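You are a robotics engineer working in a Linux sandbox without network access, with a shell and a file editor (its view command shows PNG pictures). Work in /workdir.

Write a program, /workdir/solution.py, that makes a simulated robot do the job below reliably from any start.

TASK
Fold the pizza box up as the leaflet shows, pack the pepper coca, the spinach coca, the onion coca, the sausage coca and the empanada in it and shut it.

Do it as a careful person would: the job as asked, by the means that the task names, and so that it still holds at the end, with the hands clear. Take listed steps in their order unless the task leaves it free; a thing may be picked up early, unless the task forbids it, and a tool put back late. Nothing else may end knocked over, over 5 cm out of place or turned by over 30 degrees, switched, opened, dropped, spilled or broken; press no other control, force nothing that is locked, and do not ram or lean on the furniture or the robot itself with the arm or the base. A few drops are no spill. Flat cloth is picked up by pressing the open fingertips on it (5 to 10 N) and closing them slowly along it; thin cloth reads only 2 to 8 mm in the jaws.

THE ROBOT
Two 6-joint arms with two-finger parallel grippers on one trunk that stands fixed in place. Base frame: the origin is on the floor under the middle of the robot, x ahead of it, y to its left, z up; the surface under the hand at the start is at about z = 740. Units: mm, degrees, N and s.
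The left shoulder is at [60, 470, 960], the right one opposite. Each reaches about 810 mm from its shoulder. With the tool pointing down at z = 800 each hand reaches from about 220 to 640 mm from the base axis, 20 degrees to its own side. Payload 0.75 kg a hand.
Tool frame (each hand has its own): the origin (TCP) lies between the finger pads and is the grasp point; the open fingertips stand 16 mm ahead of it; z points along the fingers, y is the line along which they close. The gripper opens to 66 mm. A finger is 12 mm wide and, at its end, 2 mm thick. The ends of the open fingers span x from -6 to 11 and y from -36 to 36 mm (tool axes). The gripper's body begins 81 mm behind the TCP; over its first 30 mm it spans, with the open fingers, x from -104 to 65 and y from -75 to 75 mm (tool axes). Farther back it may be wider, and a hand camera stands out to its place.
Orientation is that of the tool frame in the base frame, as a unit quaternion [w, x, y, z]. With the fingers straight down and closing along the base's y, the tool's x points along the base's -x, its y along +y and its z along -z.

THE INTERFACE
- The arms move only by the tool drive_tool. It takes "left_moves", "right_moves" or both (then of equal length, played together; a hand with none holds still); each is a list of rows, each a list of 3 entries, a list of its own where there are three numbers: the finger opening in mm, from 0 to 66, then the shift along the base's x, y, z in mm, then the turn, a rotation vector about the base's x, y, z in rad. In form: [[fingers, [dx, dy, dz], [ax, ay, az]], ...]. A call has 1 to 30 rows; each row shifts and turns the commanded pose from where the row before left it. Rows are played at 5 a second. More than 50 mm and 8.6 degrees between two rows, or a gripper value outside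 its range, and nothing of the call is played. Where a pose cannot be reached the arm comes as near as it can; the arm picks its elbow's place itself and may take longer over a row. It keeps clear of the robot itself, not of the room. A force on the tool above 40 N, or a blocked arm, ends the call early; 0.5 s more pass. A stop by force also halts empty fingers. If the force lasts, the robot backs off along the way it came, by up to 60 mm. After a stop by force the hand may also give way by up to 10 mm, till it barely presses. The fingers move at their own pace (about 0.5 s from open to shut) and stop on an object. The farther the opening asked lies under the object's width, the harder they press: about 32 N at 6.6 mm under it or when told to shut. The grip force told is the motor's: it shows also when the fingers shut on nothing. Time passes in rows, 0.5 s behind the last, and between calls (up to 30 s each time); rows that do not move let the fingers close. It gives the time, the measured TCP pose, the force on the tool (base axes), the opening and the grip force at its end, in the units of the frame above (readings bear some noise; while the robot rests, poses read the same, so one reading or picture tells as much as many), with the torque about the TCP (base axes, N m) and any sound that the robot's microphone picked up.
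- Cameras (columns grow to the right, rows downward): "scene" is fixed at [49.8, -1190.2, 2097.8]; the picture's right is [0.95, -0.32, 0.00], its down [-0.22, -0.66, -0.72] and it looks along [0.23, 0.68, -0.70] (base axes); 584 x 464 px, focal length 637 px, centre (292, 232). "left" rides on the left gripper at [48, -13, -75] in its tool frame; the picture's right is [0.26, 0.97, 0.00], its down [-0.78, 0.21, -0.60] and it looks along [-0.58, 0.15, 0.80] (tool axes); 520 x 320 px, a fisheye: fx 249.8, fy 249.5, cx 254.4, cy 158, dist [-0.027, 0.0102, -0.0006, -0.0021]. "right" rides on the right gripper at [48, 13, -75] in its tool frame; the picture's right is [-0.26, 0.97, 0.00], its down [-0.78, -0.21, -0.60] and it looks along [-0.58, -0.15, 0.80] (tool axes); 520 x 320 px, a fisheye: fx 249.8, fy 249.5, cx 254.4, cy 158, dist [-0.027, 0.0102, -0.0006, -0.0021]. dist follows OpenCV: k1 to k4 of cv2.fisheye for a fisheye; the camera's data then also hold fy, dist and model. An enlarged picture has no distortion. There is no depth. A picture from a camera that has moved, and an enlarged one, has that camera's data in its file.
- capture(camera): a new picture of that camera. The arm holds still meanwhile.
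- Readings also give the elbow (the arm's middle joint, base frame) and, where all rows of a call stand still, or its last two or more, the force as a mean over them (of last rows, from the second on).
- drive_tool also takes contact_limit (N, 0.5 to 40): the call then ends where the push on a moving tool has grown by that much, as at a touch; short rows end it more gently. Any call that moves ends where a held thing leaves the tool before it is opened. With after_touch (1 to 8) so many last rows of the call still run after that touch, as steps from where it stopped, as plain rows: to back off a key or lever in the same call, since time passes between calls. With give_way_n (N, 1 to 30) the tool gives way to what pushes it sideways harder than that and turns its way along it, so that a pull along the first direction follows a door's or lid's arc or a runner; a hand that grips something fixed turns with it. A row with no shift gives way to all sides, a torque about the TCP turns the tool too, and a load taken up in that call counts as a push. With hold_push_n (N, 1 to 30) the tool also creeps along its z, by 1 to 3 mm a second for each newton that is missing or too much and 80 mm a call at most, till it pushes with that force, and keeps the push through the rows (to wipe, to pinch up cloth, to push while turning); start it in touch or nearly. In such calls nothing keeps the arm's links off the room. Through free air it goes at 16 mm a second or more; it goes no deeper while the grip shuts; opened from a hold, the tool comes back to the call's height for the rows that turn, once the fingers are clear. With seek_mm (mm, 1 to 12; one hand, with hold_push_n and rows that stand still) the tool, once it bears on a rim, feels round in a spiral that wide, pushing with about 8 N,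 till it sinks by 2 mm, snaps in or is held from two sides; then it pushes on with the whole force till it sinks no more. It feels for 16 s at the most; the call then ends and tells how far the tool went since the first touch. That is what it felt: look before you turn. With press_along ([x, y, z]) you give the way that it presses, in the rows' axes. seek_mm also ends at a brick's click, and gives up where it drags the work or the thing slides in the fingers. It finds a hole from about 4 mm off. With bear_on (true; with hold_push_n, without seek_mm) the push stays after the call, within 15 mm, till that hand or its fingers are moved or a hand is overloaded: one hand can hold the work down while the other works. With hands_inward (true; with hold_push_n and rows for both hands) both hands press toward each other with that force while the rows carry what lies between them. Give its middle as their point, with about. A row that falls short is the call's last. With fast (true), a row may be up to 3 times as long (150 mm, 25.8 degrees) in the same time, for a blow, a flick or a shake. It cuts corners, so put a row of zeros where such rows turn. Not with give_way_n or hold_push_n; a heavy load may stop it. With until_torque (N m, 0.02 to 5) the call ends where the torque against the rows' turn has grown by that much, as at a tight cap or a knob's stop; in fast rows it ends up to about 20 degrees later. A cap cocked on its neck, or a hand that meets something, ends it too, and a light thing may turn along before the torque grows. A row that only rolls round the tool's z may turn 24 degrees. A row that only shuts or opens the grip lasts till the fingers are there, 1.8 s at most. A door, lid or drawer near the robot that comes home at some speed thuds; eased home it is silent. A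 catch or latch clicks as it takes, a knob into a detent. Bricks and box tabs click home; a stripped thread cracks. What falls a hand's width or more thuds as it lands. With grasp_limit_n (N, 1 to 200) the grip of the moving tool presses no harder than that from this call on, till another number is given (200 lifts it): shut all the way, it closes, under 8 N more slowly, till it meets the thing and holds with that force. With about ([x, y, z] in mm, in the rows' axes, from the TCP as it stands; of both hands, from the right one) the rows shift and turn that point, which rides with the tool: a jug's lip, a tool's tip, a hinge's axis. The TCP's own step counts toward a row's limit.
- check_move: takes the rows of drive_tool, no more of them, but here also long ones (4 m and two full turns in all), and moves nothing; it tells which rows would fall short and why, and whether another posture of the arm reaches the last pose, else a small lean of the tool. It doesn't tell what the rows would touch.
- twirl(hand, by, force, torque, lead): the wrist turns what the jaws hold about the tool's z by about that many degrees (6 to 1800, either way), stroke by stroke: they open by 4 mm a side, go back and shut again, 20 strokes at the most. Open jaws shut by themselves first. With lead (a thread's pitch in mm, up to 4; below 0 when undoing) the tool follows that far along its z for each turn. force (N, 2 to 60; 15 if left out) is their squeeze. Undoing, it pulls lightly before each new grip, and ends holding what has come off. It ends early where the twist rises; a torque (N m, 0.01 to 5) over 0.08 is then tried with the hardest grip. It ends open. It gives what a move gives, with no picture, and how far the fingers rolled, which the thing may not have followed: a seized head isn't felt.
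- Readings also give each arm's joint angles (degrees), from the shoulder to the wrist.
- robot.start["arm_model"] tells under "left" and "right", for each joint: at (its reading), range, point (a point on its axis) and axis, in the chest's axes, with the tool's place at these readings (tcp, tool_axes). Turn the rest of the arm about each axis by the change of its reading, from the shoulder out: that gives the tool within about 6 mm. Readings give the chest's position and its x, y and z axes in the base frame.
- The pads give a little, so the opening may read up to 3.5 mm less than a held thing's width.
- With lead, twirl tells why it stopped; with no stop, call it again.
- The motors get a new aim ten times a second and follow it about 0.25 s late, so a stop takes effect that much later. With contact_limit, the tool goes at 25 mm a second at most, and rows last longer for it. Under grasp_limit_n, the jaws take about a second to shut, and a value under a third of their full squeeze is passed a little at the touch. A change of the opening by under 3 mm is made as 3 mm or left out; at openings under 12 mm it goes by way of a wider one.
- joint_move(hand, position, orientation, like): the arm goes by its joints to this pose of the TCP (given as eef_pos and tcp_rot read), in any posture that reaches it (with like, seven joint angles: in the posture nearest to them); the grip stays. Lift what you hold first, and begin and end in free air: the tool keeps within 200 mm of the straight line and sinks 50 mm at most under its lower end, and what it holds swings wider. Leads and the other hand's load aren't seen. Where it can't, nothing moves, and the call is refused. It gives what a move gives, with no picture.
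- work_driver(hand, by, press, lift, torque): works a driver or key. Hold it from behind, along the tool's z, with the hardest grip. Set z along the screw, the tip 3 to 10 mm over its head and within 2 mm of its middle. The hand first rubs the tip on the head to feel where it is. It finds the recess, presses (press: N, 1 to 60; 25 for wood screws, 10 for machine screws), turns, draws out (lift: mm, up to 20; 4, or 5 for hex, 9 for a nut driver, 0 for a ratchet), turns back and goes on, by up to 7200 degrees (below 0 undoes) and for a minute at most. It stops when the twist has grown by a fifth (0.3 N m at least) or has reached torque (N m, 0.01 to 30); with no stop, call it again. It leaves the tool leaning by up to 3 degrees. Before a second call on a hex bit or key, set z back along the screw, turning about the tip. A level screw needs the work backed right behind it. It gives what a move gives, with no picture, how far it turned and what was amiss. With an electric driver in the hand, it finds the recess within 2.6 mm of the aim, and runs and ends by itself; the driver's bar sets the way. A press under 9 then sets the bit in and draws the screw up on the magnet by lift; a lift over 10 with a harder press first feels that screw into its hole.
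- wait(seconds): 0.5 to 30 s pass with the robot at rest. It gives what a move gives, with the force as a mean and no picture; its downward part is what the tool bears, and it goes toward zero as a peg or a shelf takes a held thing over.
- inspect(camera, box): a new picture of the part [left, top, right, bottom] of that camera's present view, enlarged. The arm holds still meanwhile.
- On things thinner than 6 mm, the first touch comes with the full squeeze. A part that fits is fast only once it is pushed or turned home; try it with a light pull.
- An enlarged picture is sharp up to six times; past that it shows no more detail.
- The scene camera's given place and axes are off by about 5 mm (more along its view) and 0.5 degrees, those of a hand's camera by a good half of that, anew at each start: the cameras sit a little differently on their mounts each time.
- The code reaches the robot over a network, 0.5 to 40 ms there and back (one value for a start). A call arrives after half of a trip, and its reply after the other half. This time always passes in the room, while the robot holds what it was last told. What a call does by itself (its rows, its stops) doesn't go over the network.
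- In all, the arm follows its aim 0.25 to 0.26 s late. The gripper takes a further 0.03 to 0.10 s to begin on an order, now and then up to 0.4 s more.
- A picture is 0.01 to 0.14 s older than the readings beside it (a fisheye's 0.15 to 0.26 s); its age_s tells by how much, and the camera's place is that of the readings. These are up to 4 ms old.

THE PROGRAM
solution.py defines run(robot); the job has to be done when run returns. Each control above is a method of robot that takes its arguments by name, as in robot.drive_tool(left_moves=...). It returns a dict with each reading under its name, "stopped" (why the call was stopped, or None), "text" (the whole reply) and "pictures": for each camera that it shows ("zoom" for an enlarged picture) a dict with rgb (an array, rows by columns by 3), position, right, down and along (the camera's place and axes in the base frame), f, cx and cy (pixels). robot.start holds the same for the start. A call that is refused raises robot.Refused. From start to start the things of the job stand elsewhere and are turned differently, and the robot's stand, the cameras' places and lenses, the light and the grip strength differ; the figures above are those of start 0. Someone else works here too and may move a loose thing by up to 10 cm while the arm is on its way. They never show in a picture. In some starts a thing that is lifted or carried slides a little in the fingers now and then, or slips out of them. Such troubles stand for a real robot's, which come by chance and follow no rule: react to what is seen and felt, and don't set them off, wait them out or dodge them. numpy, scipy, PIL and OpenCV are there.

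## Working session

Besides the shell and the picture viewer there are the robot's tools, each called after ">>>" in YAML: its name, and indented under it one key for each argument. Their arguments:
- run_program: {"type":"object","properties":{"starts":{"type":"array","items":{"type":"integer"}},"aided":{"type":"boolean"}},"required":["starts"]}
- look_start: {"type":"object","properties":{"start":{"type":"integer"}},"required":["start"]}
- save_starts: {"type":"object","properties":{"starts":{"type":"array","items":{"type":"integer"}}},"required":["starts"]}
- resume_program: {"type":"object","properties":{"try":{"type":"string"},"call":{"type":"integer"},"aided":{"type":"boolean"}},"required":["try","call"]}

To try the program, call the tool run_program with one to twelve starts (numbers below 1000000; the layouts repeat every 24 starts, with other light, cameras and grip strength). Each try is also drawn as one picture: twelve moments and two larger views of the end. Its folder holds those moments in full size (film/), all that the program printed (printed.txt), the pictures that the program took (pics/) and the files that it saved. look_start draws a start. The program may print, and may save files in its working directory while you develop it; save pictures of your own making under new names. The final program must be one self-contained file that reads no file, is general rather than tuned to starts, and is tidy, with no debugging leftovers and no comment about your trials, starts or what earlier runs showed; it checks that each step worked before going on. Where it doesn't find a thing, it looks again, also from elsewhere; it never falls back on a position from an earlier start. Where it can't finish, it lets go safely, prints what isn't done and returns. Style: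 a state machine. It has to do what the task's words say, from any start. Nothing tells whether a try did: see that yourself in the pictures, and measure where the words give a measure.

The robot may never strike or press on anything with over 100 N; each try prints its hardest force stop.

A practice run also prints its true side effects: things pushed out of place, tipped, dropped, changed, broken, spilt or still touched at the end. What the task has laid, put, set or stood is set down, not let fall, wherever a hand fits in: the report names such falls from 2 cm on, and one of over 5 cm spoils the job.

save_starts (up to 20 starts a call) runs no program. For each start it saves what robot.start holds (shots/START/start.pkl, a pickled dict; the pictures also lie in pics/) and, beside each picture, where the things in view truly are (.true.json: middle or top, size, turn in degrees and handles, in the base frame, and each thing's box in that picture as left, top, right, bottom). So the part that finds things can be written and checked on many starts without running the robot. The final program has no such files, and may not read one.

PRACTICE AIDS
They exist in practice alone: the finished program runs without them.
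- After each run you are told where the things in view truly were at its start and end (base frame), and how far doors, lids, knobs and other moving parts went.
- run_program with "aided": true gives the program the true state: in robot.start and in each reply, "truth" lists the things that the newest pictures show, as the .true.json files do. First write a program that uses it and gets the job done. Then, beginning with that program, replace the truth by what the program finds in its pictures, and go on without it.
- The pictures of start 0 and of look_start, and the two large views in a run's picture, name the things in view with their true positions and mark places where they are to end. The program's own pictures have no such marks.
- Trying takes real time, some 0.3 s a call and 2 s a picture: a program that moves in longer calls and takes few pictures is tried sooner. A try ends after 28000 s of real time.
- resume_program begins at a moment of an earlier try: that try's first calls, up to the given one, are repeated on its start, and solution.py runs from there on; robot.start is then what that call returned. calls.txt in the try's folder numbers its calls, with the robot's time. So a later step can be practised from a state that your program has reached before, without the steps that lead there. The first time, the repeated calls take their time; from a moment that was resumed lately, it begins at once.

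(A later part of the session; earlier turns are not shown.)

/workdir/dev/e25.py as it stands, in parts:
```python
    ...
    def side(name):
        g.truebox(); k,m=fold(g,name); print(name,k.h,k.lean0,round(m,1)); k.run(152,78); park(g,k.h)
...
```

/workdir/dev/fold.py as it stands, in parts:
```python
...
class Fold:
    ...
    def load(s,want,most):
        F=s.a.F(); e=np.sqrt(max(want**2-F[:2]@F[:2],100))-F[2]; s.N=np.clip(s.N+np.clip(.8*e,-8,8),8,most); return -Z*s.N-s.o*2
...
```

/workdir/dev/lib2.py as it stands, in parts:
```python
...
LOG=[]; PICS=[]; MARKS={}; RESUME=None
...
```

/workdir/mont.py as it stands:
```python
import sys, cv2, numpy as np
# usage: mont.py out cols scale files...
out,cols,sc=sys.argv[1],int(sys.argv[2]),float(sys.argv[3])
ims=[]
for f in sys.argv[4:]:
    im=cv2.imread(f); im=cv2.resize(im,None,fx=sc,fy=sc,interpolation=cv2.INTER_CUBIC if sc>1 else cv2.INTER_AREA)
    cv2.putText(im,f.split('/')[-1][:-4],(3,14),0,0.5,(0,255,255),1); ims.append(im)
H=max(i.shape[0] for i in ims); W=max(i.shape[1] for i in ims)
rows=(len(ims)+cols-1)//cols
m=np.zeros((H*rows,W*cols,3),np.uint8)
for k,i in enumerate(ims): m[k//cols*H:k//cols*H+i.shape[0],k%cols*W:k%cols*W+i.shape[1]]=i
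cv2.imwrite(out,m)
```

```bash
cd /workdir; cat dev/lay.py | head -30; python3 - <<'E'
import json,glob
f=sorted(glob.glob('/workdir/shots/0/pics/*scene*.true.json'))[0]; d=json.load(open(f)); print(d.keys())
for t in d['things']:
    if 'pizza box ' not in t['name'] or 'leaflet' in t['name']: print(t)
E
```

```text
import sys,json; sys.path.insert(0,'/workdir/dev')
from vis0 import *
ims=[]; sc=.2
def P(a): a=np.atleast_2d(a); return np.round(np.c_[(700-a[:,1]),(850-a[:,0])]*sc*16).astype(np.int32)
def rect(t,size=None):
    s=np.array(size or t['size'][:2])/2; return np.array([[1,1],[1,-1],[-1,-1],[-1,1]])*s@rv([0,0,np.radians(t['yaw'])])[:2,:2].T+t['centre'][:2]
for st in range(24):
    T={}
    for c in ('scene','left','right'):
        for t in json.load(open(f'/workdir/shots/{st}/pics/000_{c}.true.json'))['things']: T[t['name']]=t
    im=np.full((150,280,3),255,np.uint8); b=T['pizza box']
    cv2.polylines(im,[P(outline()@rv([0,0,np.radians(b['yaw'])])[:2,:2].T+b['centre'][:2])],True,(0,0,0),1,cv2.LINE_AA,4)
    for names,L in ((('pepper coca','spinach coca','onion coca'),265),(('sausage coca','empanada'),180)):
        F=[T[n] for n in names if n in T]
        for t in F: cv2.fillPoly(im,[P(rect(t))],(0,0,200),cv2.LINE_AA,4)
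        if len(F)==len(names):
            d=np.subtract(F[-1]['centre'],F[0]['centre']); cv2.polylines(im,[P(rect({'centre':np.mean([t['centre'] for t in F],0),'yaw':np.degrees(np.arctan2(d[1],d[0]))},[L,100]))],True,(0,120,200),1,cv2.LINE_AA,4)
    for n,t in T.items():
        if 'leaflet' in n: cv2.polylines(im,[P(rect(t))],True,(200,0,0),1,cv2.LINE_AA,4)
    for y in (470,-470): cv2.circle(im,tuple(P([60,y])[0]),int(590*sc*16),(0,200,0),1,cv2.LINE_AA,4)
    cv2.polylines(im,[P([[170,700],[170,-700]])],False,(128,128,128),1,8,4); cv2.putText(im,str(st),(2,12),0,.45,(0,0,0)); im[-1]=0; im[:,-1]=0; ims.append(im)
cv2.imwrite('/workdir/view/c.png',np.vstack([np.hstack(ims[k:k+4]) for k in range(0,24,4)]))
dict_keys(['time_s', 'things'])
{'name': 'pizza box', 'centre': [442.0, 134.0, 741.0], 'size': [203.0, 183.0, 3.0], 'yaw': 179.0, 'tilt': 0, 'foot_top_z': [740.0, 743.0], 'box': [242, 206, 324, 261]}
{'name': 'pepper coca', 'centre': [365.0, 463.0, 760.0], 'size': [56.0, 46.0, 20.0], 'yaw': -62.0, 'tilt': 0, 'foot_top_z': [750.0, 770.0]}
{'name': 'spinach coca', 'centre': [437.0, 509.0, 760.0], 'size': [56.0, 46.0, 20.0], 'yaw': -64.0, 'tilt': 0, 'foot_top_z': [750.0, 770.0]}
{'name': 'onion coca', 'centre': [509.0, 555.0, 760.0], 'size': [56.0, 46.0, 20.0], 'yaw': -54.0, 'tilt': 0, 'foot_top_z': [750.0, 770.0], 'box': [254, 137, 274, 151]}
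{'name': 'sausage coca', 'centre': [431.0, -427.0, 760.0], 'size': [56.0, 46.0, 20.0], 'yaw': 23.0, 'tilt': 0, 'foot_top_z': [750.0, 770.0], 'box': [334, 369, 363, 395]}
{'name': 'empanada', 'centre': [398.0, -348.0, 760.0], 'size': [56.0, 46.0, 20.0], 'yaw': 26.0, 'tilt': 0, 'foot_top_z': [750.0, 770.0], 'box': [312, 348, 338, 371]}
```

```bash
cd /workdir; python3 dev/lay.py; python3 - <<'E'
import json,glob
for s in (0,5,14):
  for f in sorted(glob.glob(f'/workdir/shots/{s}/pics/*.true.json')):
    for t in json.load(open(f))['things']:
        if 'leaflet' in t['name'] or 'board' in t['name']: print(s,f[-16:],t)
E
```

```text
(no output)
```

View /workdir/view/c.png

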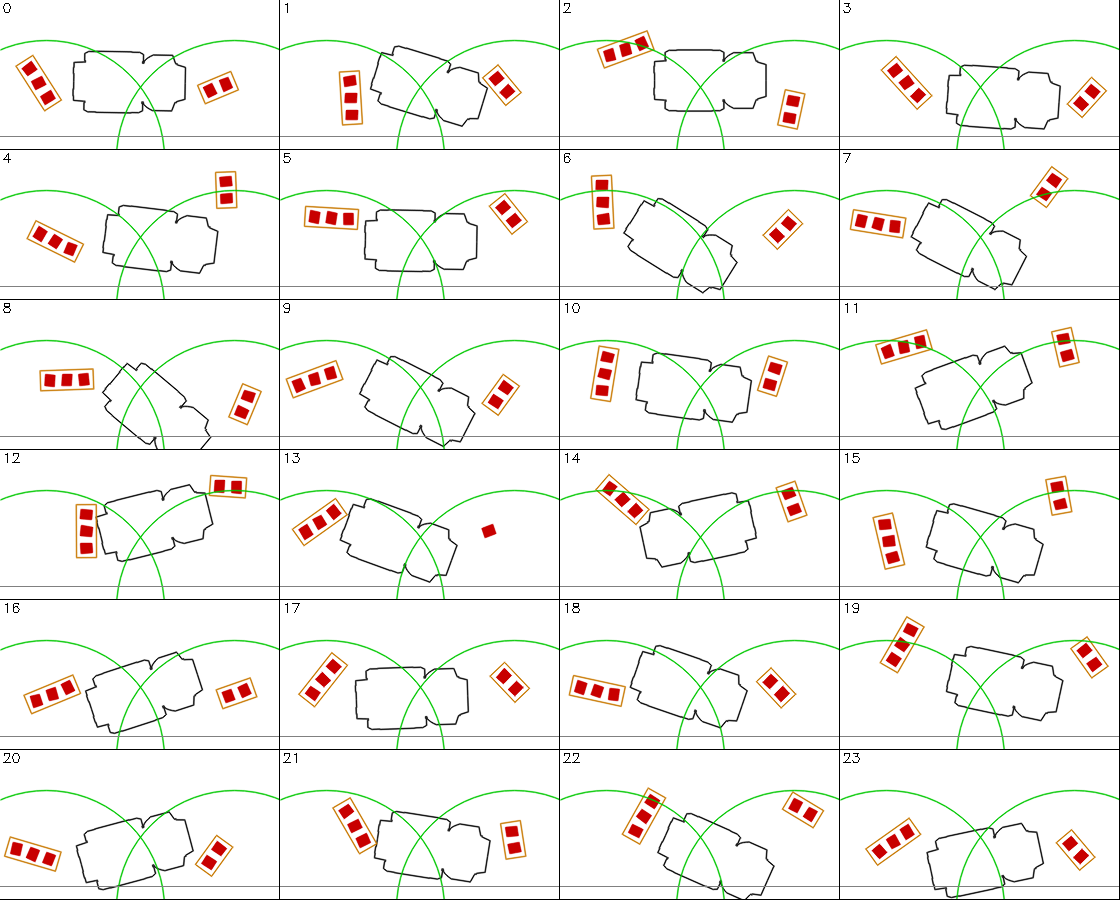

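```bash
cd /workdir; python3 mont.py view/m.png 4 0.68 $(for s in 1 3 6 8 9 11 12 14 15 18 19 22; do echo shots/$s/pics/000_scene.png; done)
```

```text
(no output)
```

View /workdir/view/m.png

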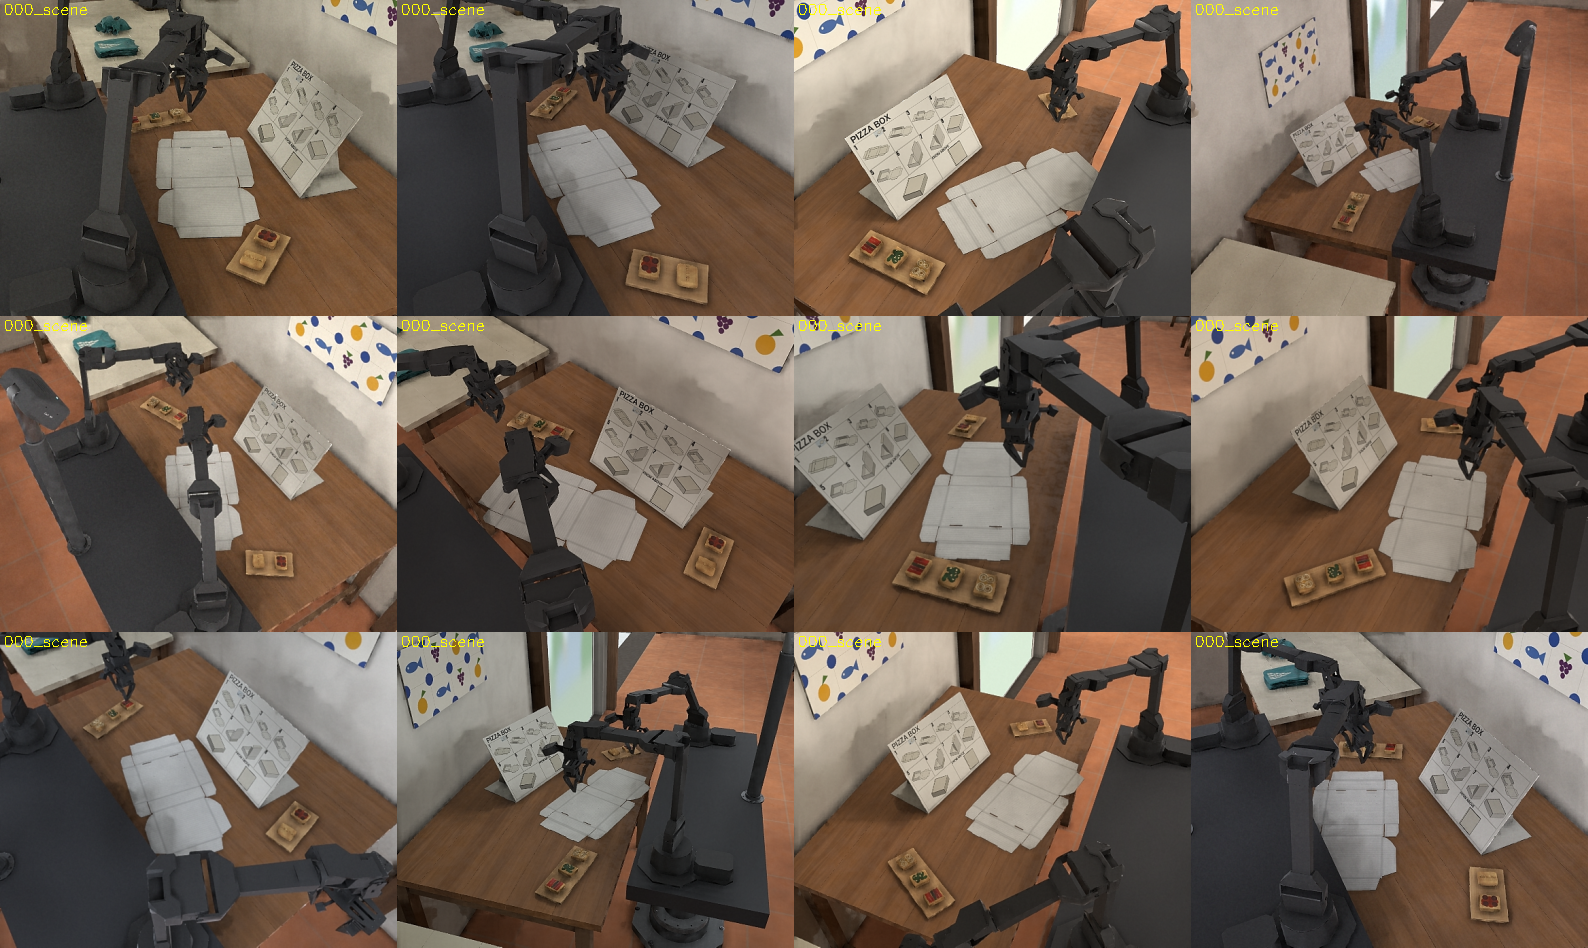

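```bash
cd /workdir; cat > dev/top.py <<'E'
import pickle,sys,numpy as np,cv2
def top(p,ext=(100,900,-800,800),res=4,z=740):
    xs=np.arange(ext[1],ext[0],-res); ys=np.arange(ext[3],ext[2],-res); P=np.stack([*np.meshgrid(xs,ys,indexing='ij'),np.full((len(xs),len(ys)),z)],-1)-p['position']
    d=P@p['along']; u=p['f']*(P@p['right'])/d+p['cx']-.5; v=p['f']*(P@p['down'])/d+p['cy']-.5
    return cv2.remap(p['rgb'][...,::-1].copy(),u.astype('f4'),v.astype('f4'),cv2.INTER_LINEAR)
ims=[]
for s in map(int,sys.argv[1:]):
    p=pickle.load(open(f'/workdir/shots/{s}/start.pkl','rb'))['pictures']['scene']; im=top(p)
    for x in (200,600): cv2.line(im,(0,(900-x)//4),(400,(900-x)//4),(0,255,0),1)
    cv2.putText(im,str(s),(2,12),0,.5,(0,255,255)); ims.append(im)
cv2.imwrite('/workdir/view/m.png',np.vstack([np.hstack(ims[k:k+4]) for k in range(0,len(ims),4)]))
E
python3 dev/top.py $(seq 0 23)
```

```text
(no output)
```

View /workdir/view/m.png

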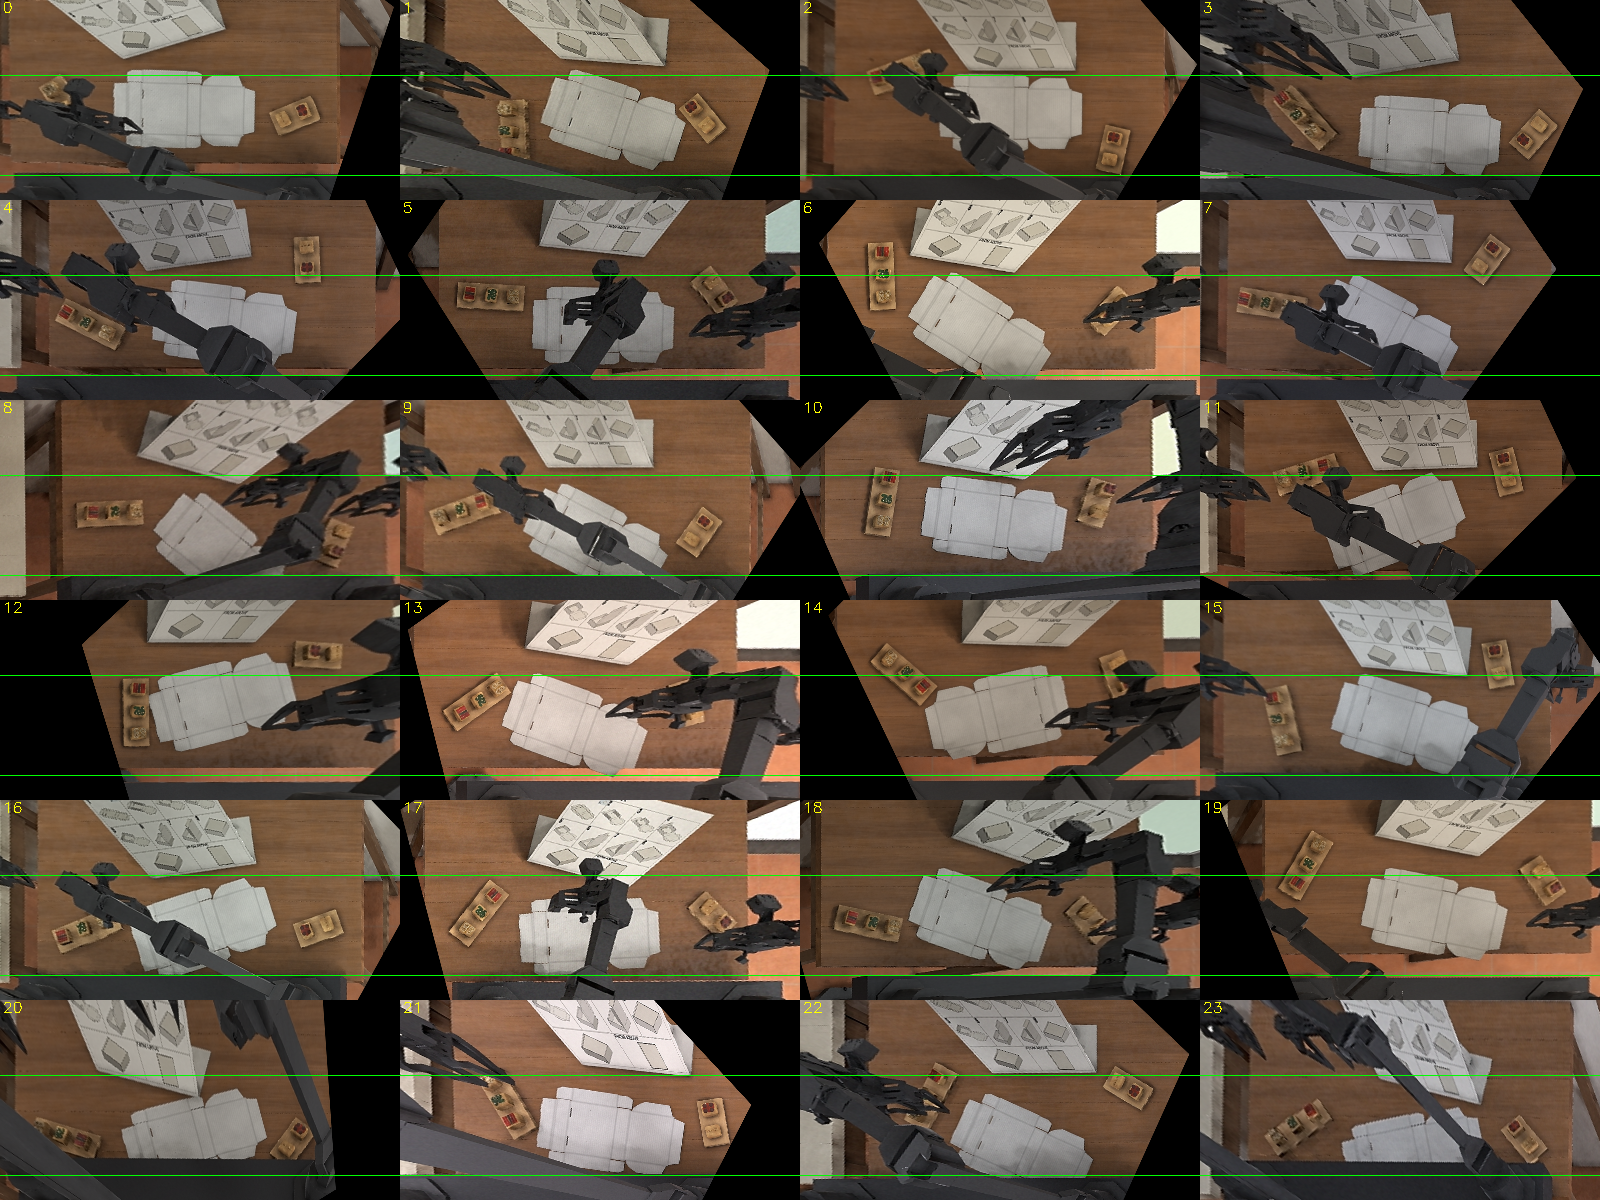

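```bash
cd /workdir
python3 - <<'E'
import pickle,glob,cv2,numpy as np
seen={}; L=[]
for f in sorted(glob.glob('/workdir/runs/0[5-7]*/log.pkl')):
    try: LOG,PICS=pickle.load(open(f,'rb'))
    except Exception as e: continue
    for r,_ in LOG:
        for t in r.get('truth') or []:
            if 'leaflet' in t['name'] or 'board' in t['name'] or 'inside' in t['name']: seen[t['name']+str(t.get('size'))]=t
        if 'click' in r['text']: snd=r
    for cam,p,r,T,x in PICS:
        if cam!='scene': L.append((f[14:17],cam,p,{k:round(t['now']) for k,t in T.items() if abs(t.get('now',0))>3}))
for t in seen.values(): print(t)
print({k:v for k,v in snd.items() if k not in('truth','text') and 'left' not in k and 'right' not in k}); print([l for l in snd['text'].split('\n') if 'click' in l]); print([k for k in snd])
print(len(L),[(i,l[0],len(l[3])) for i,l in enumerate(L)])
E
```

```text
{'name': 'pizza box inside', 'top': [376.0, 68.0, 743.0], 'size': [176.0, 146.0], 'yaw': -179.0}
{'name': 'pizza box leaflet', 'centre': [704.0, -175.0, 873.0], 'size': [420.0, 193.0, 265.0], 'yaw': -96.0, 'tilt': 0, 'foot_top_z': [740.0, 1005.0]}
{'name': 'serving board', 'centre': [403.0, -463.0, 745.0], 'size': [100.0, 180.0, 10.0], 'yaw': 99.0, 'tilt': 0, 'foot_top_z': [740.0, 750.0]}
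{'name': 'serving board', 'centre': [474.0, 363.0, 745.0], 'size': [100.0, 265.0, 10.0], 'yaw': -71.0, 'tilt': 0, 'foot_top_z': [740.0, 750.0]}
{'stopped': None, 'time': 629.3, 'chest position': [-0.3, 0.1, 960.0], 'chest axes': [[1.0, 0.0, 0.0002], [0.0, 1.0, 0.0], [-0.0002, 0.0, 1.0]], 'heard': 'click, click', 'stops so far': '2, the hardest at 40 N'}
['heard: click, click']
['stopped', 'text', 'time', 'left_eef_pos', 'left_tcp_rot', 'left_contact_force', 'left_moment', 'left_width', 'left_grip_force', 'left_joint angles', 'left_elbow', 'right_eef_pos', 'right_tcp_rot', 'right_contact_force', 'right_moment', 'right_width', 'right_grip_force', 'right_joint angles', 'right_elbow', "left joints allow a turn about the tool's z of", 'chest position', 'chest axes', 'heard', 'stops so far', 'truth']
14 [(0, '050', 0), (1, '050', 3), (2, '051', 0), (3, '051', 3), (4, '059', 6), (5, '059', 6), (6, '064', 9), (7, '064', 10), (8, '064', 11), (9, '073', 14), (10, '073', 14), (11, '073', 14), (12, '073', 14), (13, '074', 12)]
```

```bash
cd /workdir; ls; wc -l dev/*.py | tail -80
```

```text
b.sh
dev
last.sh
mont.py
p.sh
pics
runs
shots
solution.py
start0
view
    23 dev/an1.py
    18 dev/an2.py
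    18 dev/an3.py
    21 dev/an4.py
    12 dev/an5.py
    14 dev/cal1.py
    20 dev/cal2.py
    14 dev/cal3.py
    35 dev/cal4.py
    46 dev/cal5.py
    27 dev/drag.py
    25 dev/e1.py
    22 dev/e10.py
    48 dev/e11.py
    37 dev/e12.py
     8 dev/e13.py
    26 dev/e14.py
    19 dev/e15.py
    13 dev/e16.py
    25 dev/e17.py
    23 dev/e18.py
    27 dev/e19.py
    23 dev/e2.py
    24 dev/e20.py
     5 dev/e21.py
    22 dev/e22.py
    32 dev/e23.py
    29 dev/e24.py
     6 dev/e25.py
     5 dev/e26.py
    12 dev/e27.py
     8 dev/e28.py
     5 dev/e29.py
    28 dev/e3.py
     6 dev/e30.py
     9 dev/e31.py
     5 dev/e32.py
    18 dev/e33.py
    21 dev/e34.py
    31 dev/e35.py
    30 dev/e36.py
    33 dev/e37.py
    33 dev/e38.py
    33 dev/e39.py
    27 dev/e4.py
    12 dev/e5.py
    21 dev/e6.py
    21 dev/e7.py
    10 dev/e8.py
    19 dev/e9.py
    23 dev/ear.py
    43 dev/fake.py
    88 dev/fold.py
    18 dev/fr.py
    34 dev/front.py
    26 dev/geom.py
    22 dev/lay.py
     9 dev/lg.py
   135 dev/lib0.py
   155 dev/lib1.py
   305 dev/lib2.py
    38 dev/lid.py
    34 dev/model.py
    25 dev/plan.py
    35 dev/shut.py
     7 dev/t1.py
    11 dev/top.py
    30 dev/tray.py
    70 dev/vis0.py
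  2157 total
```

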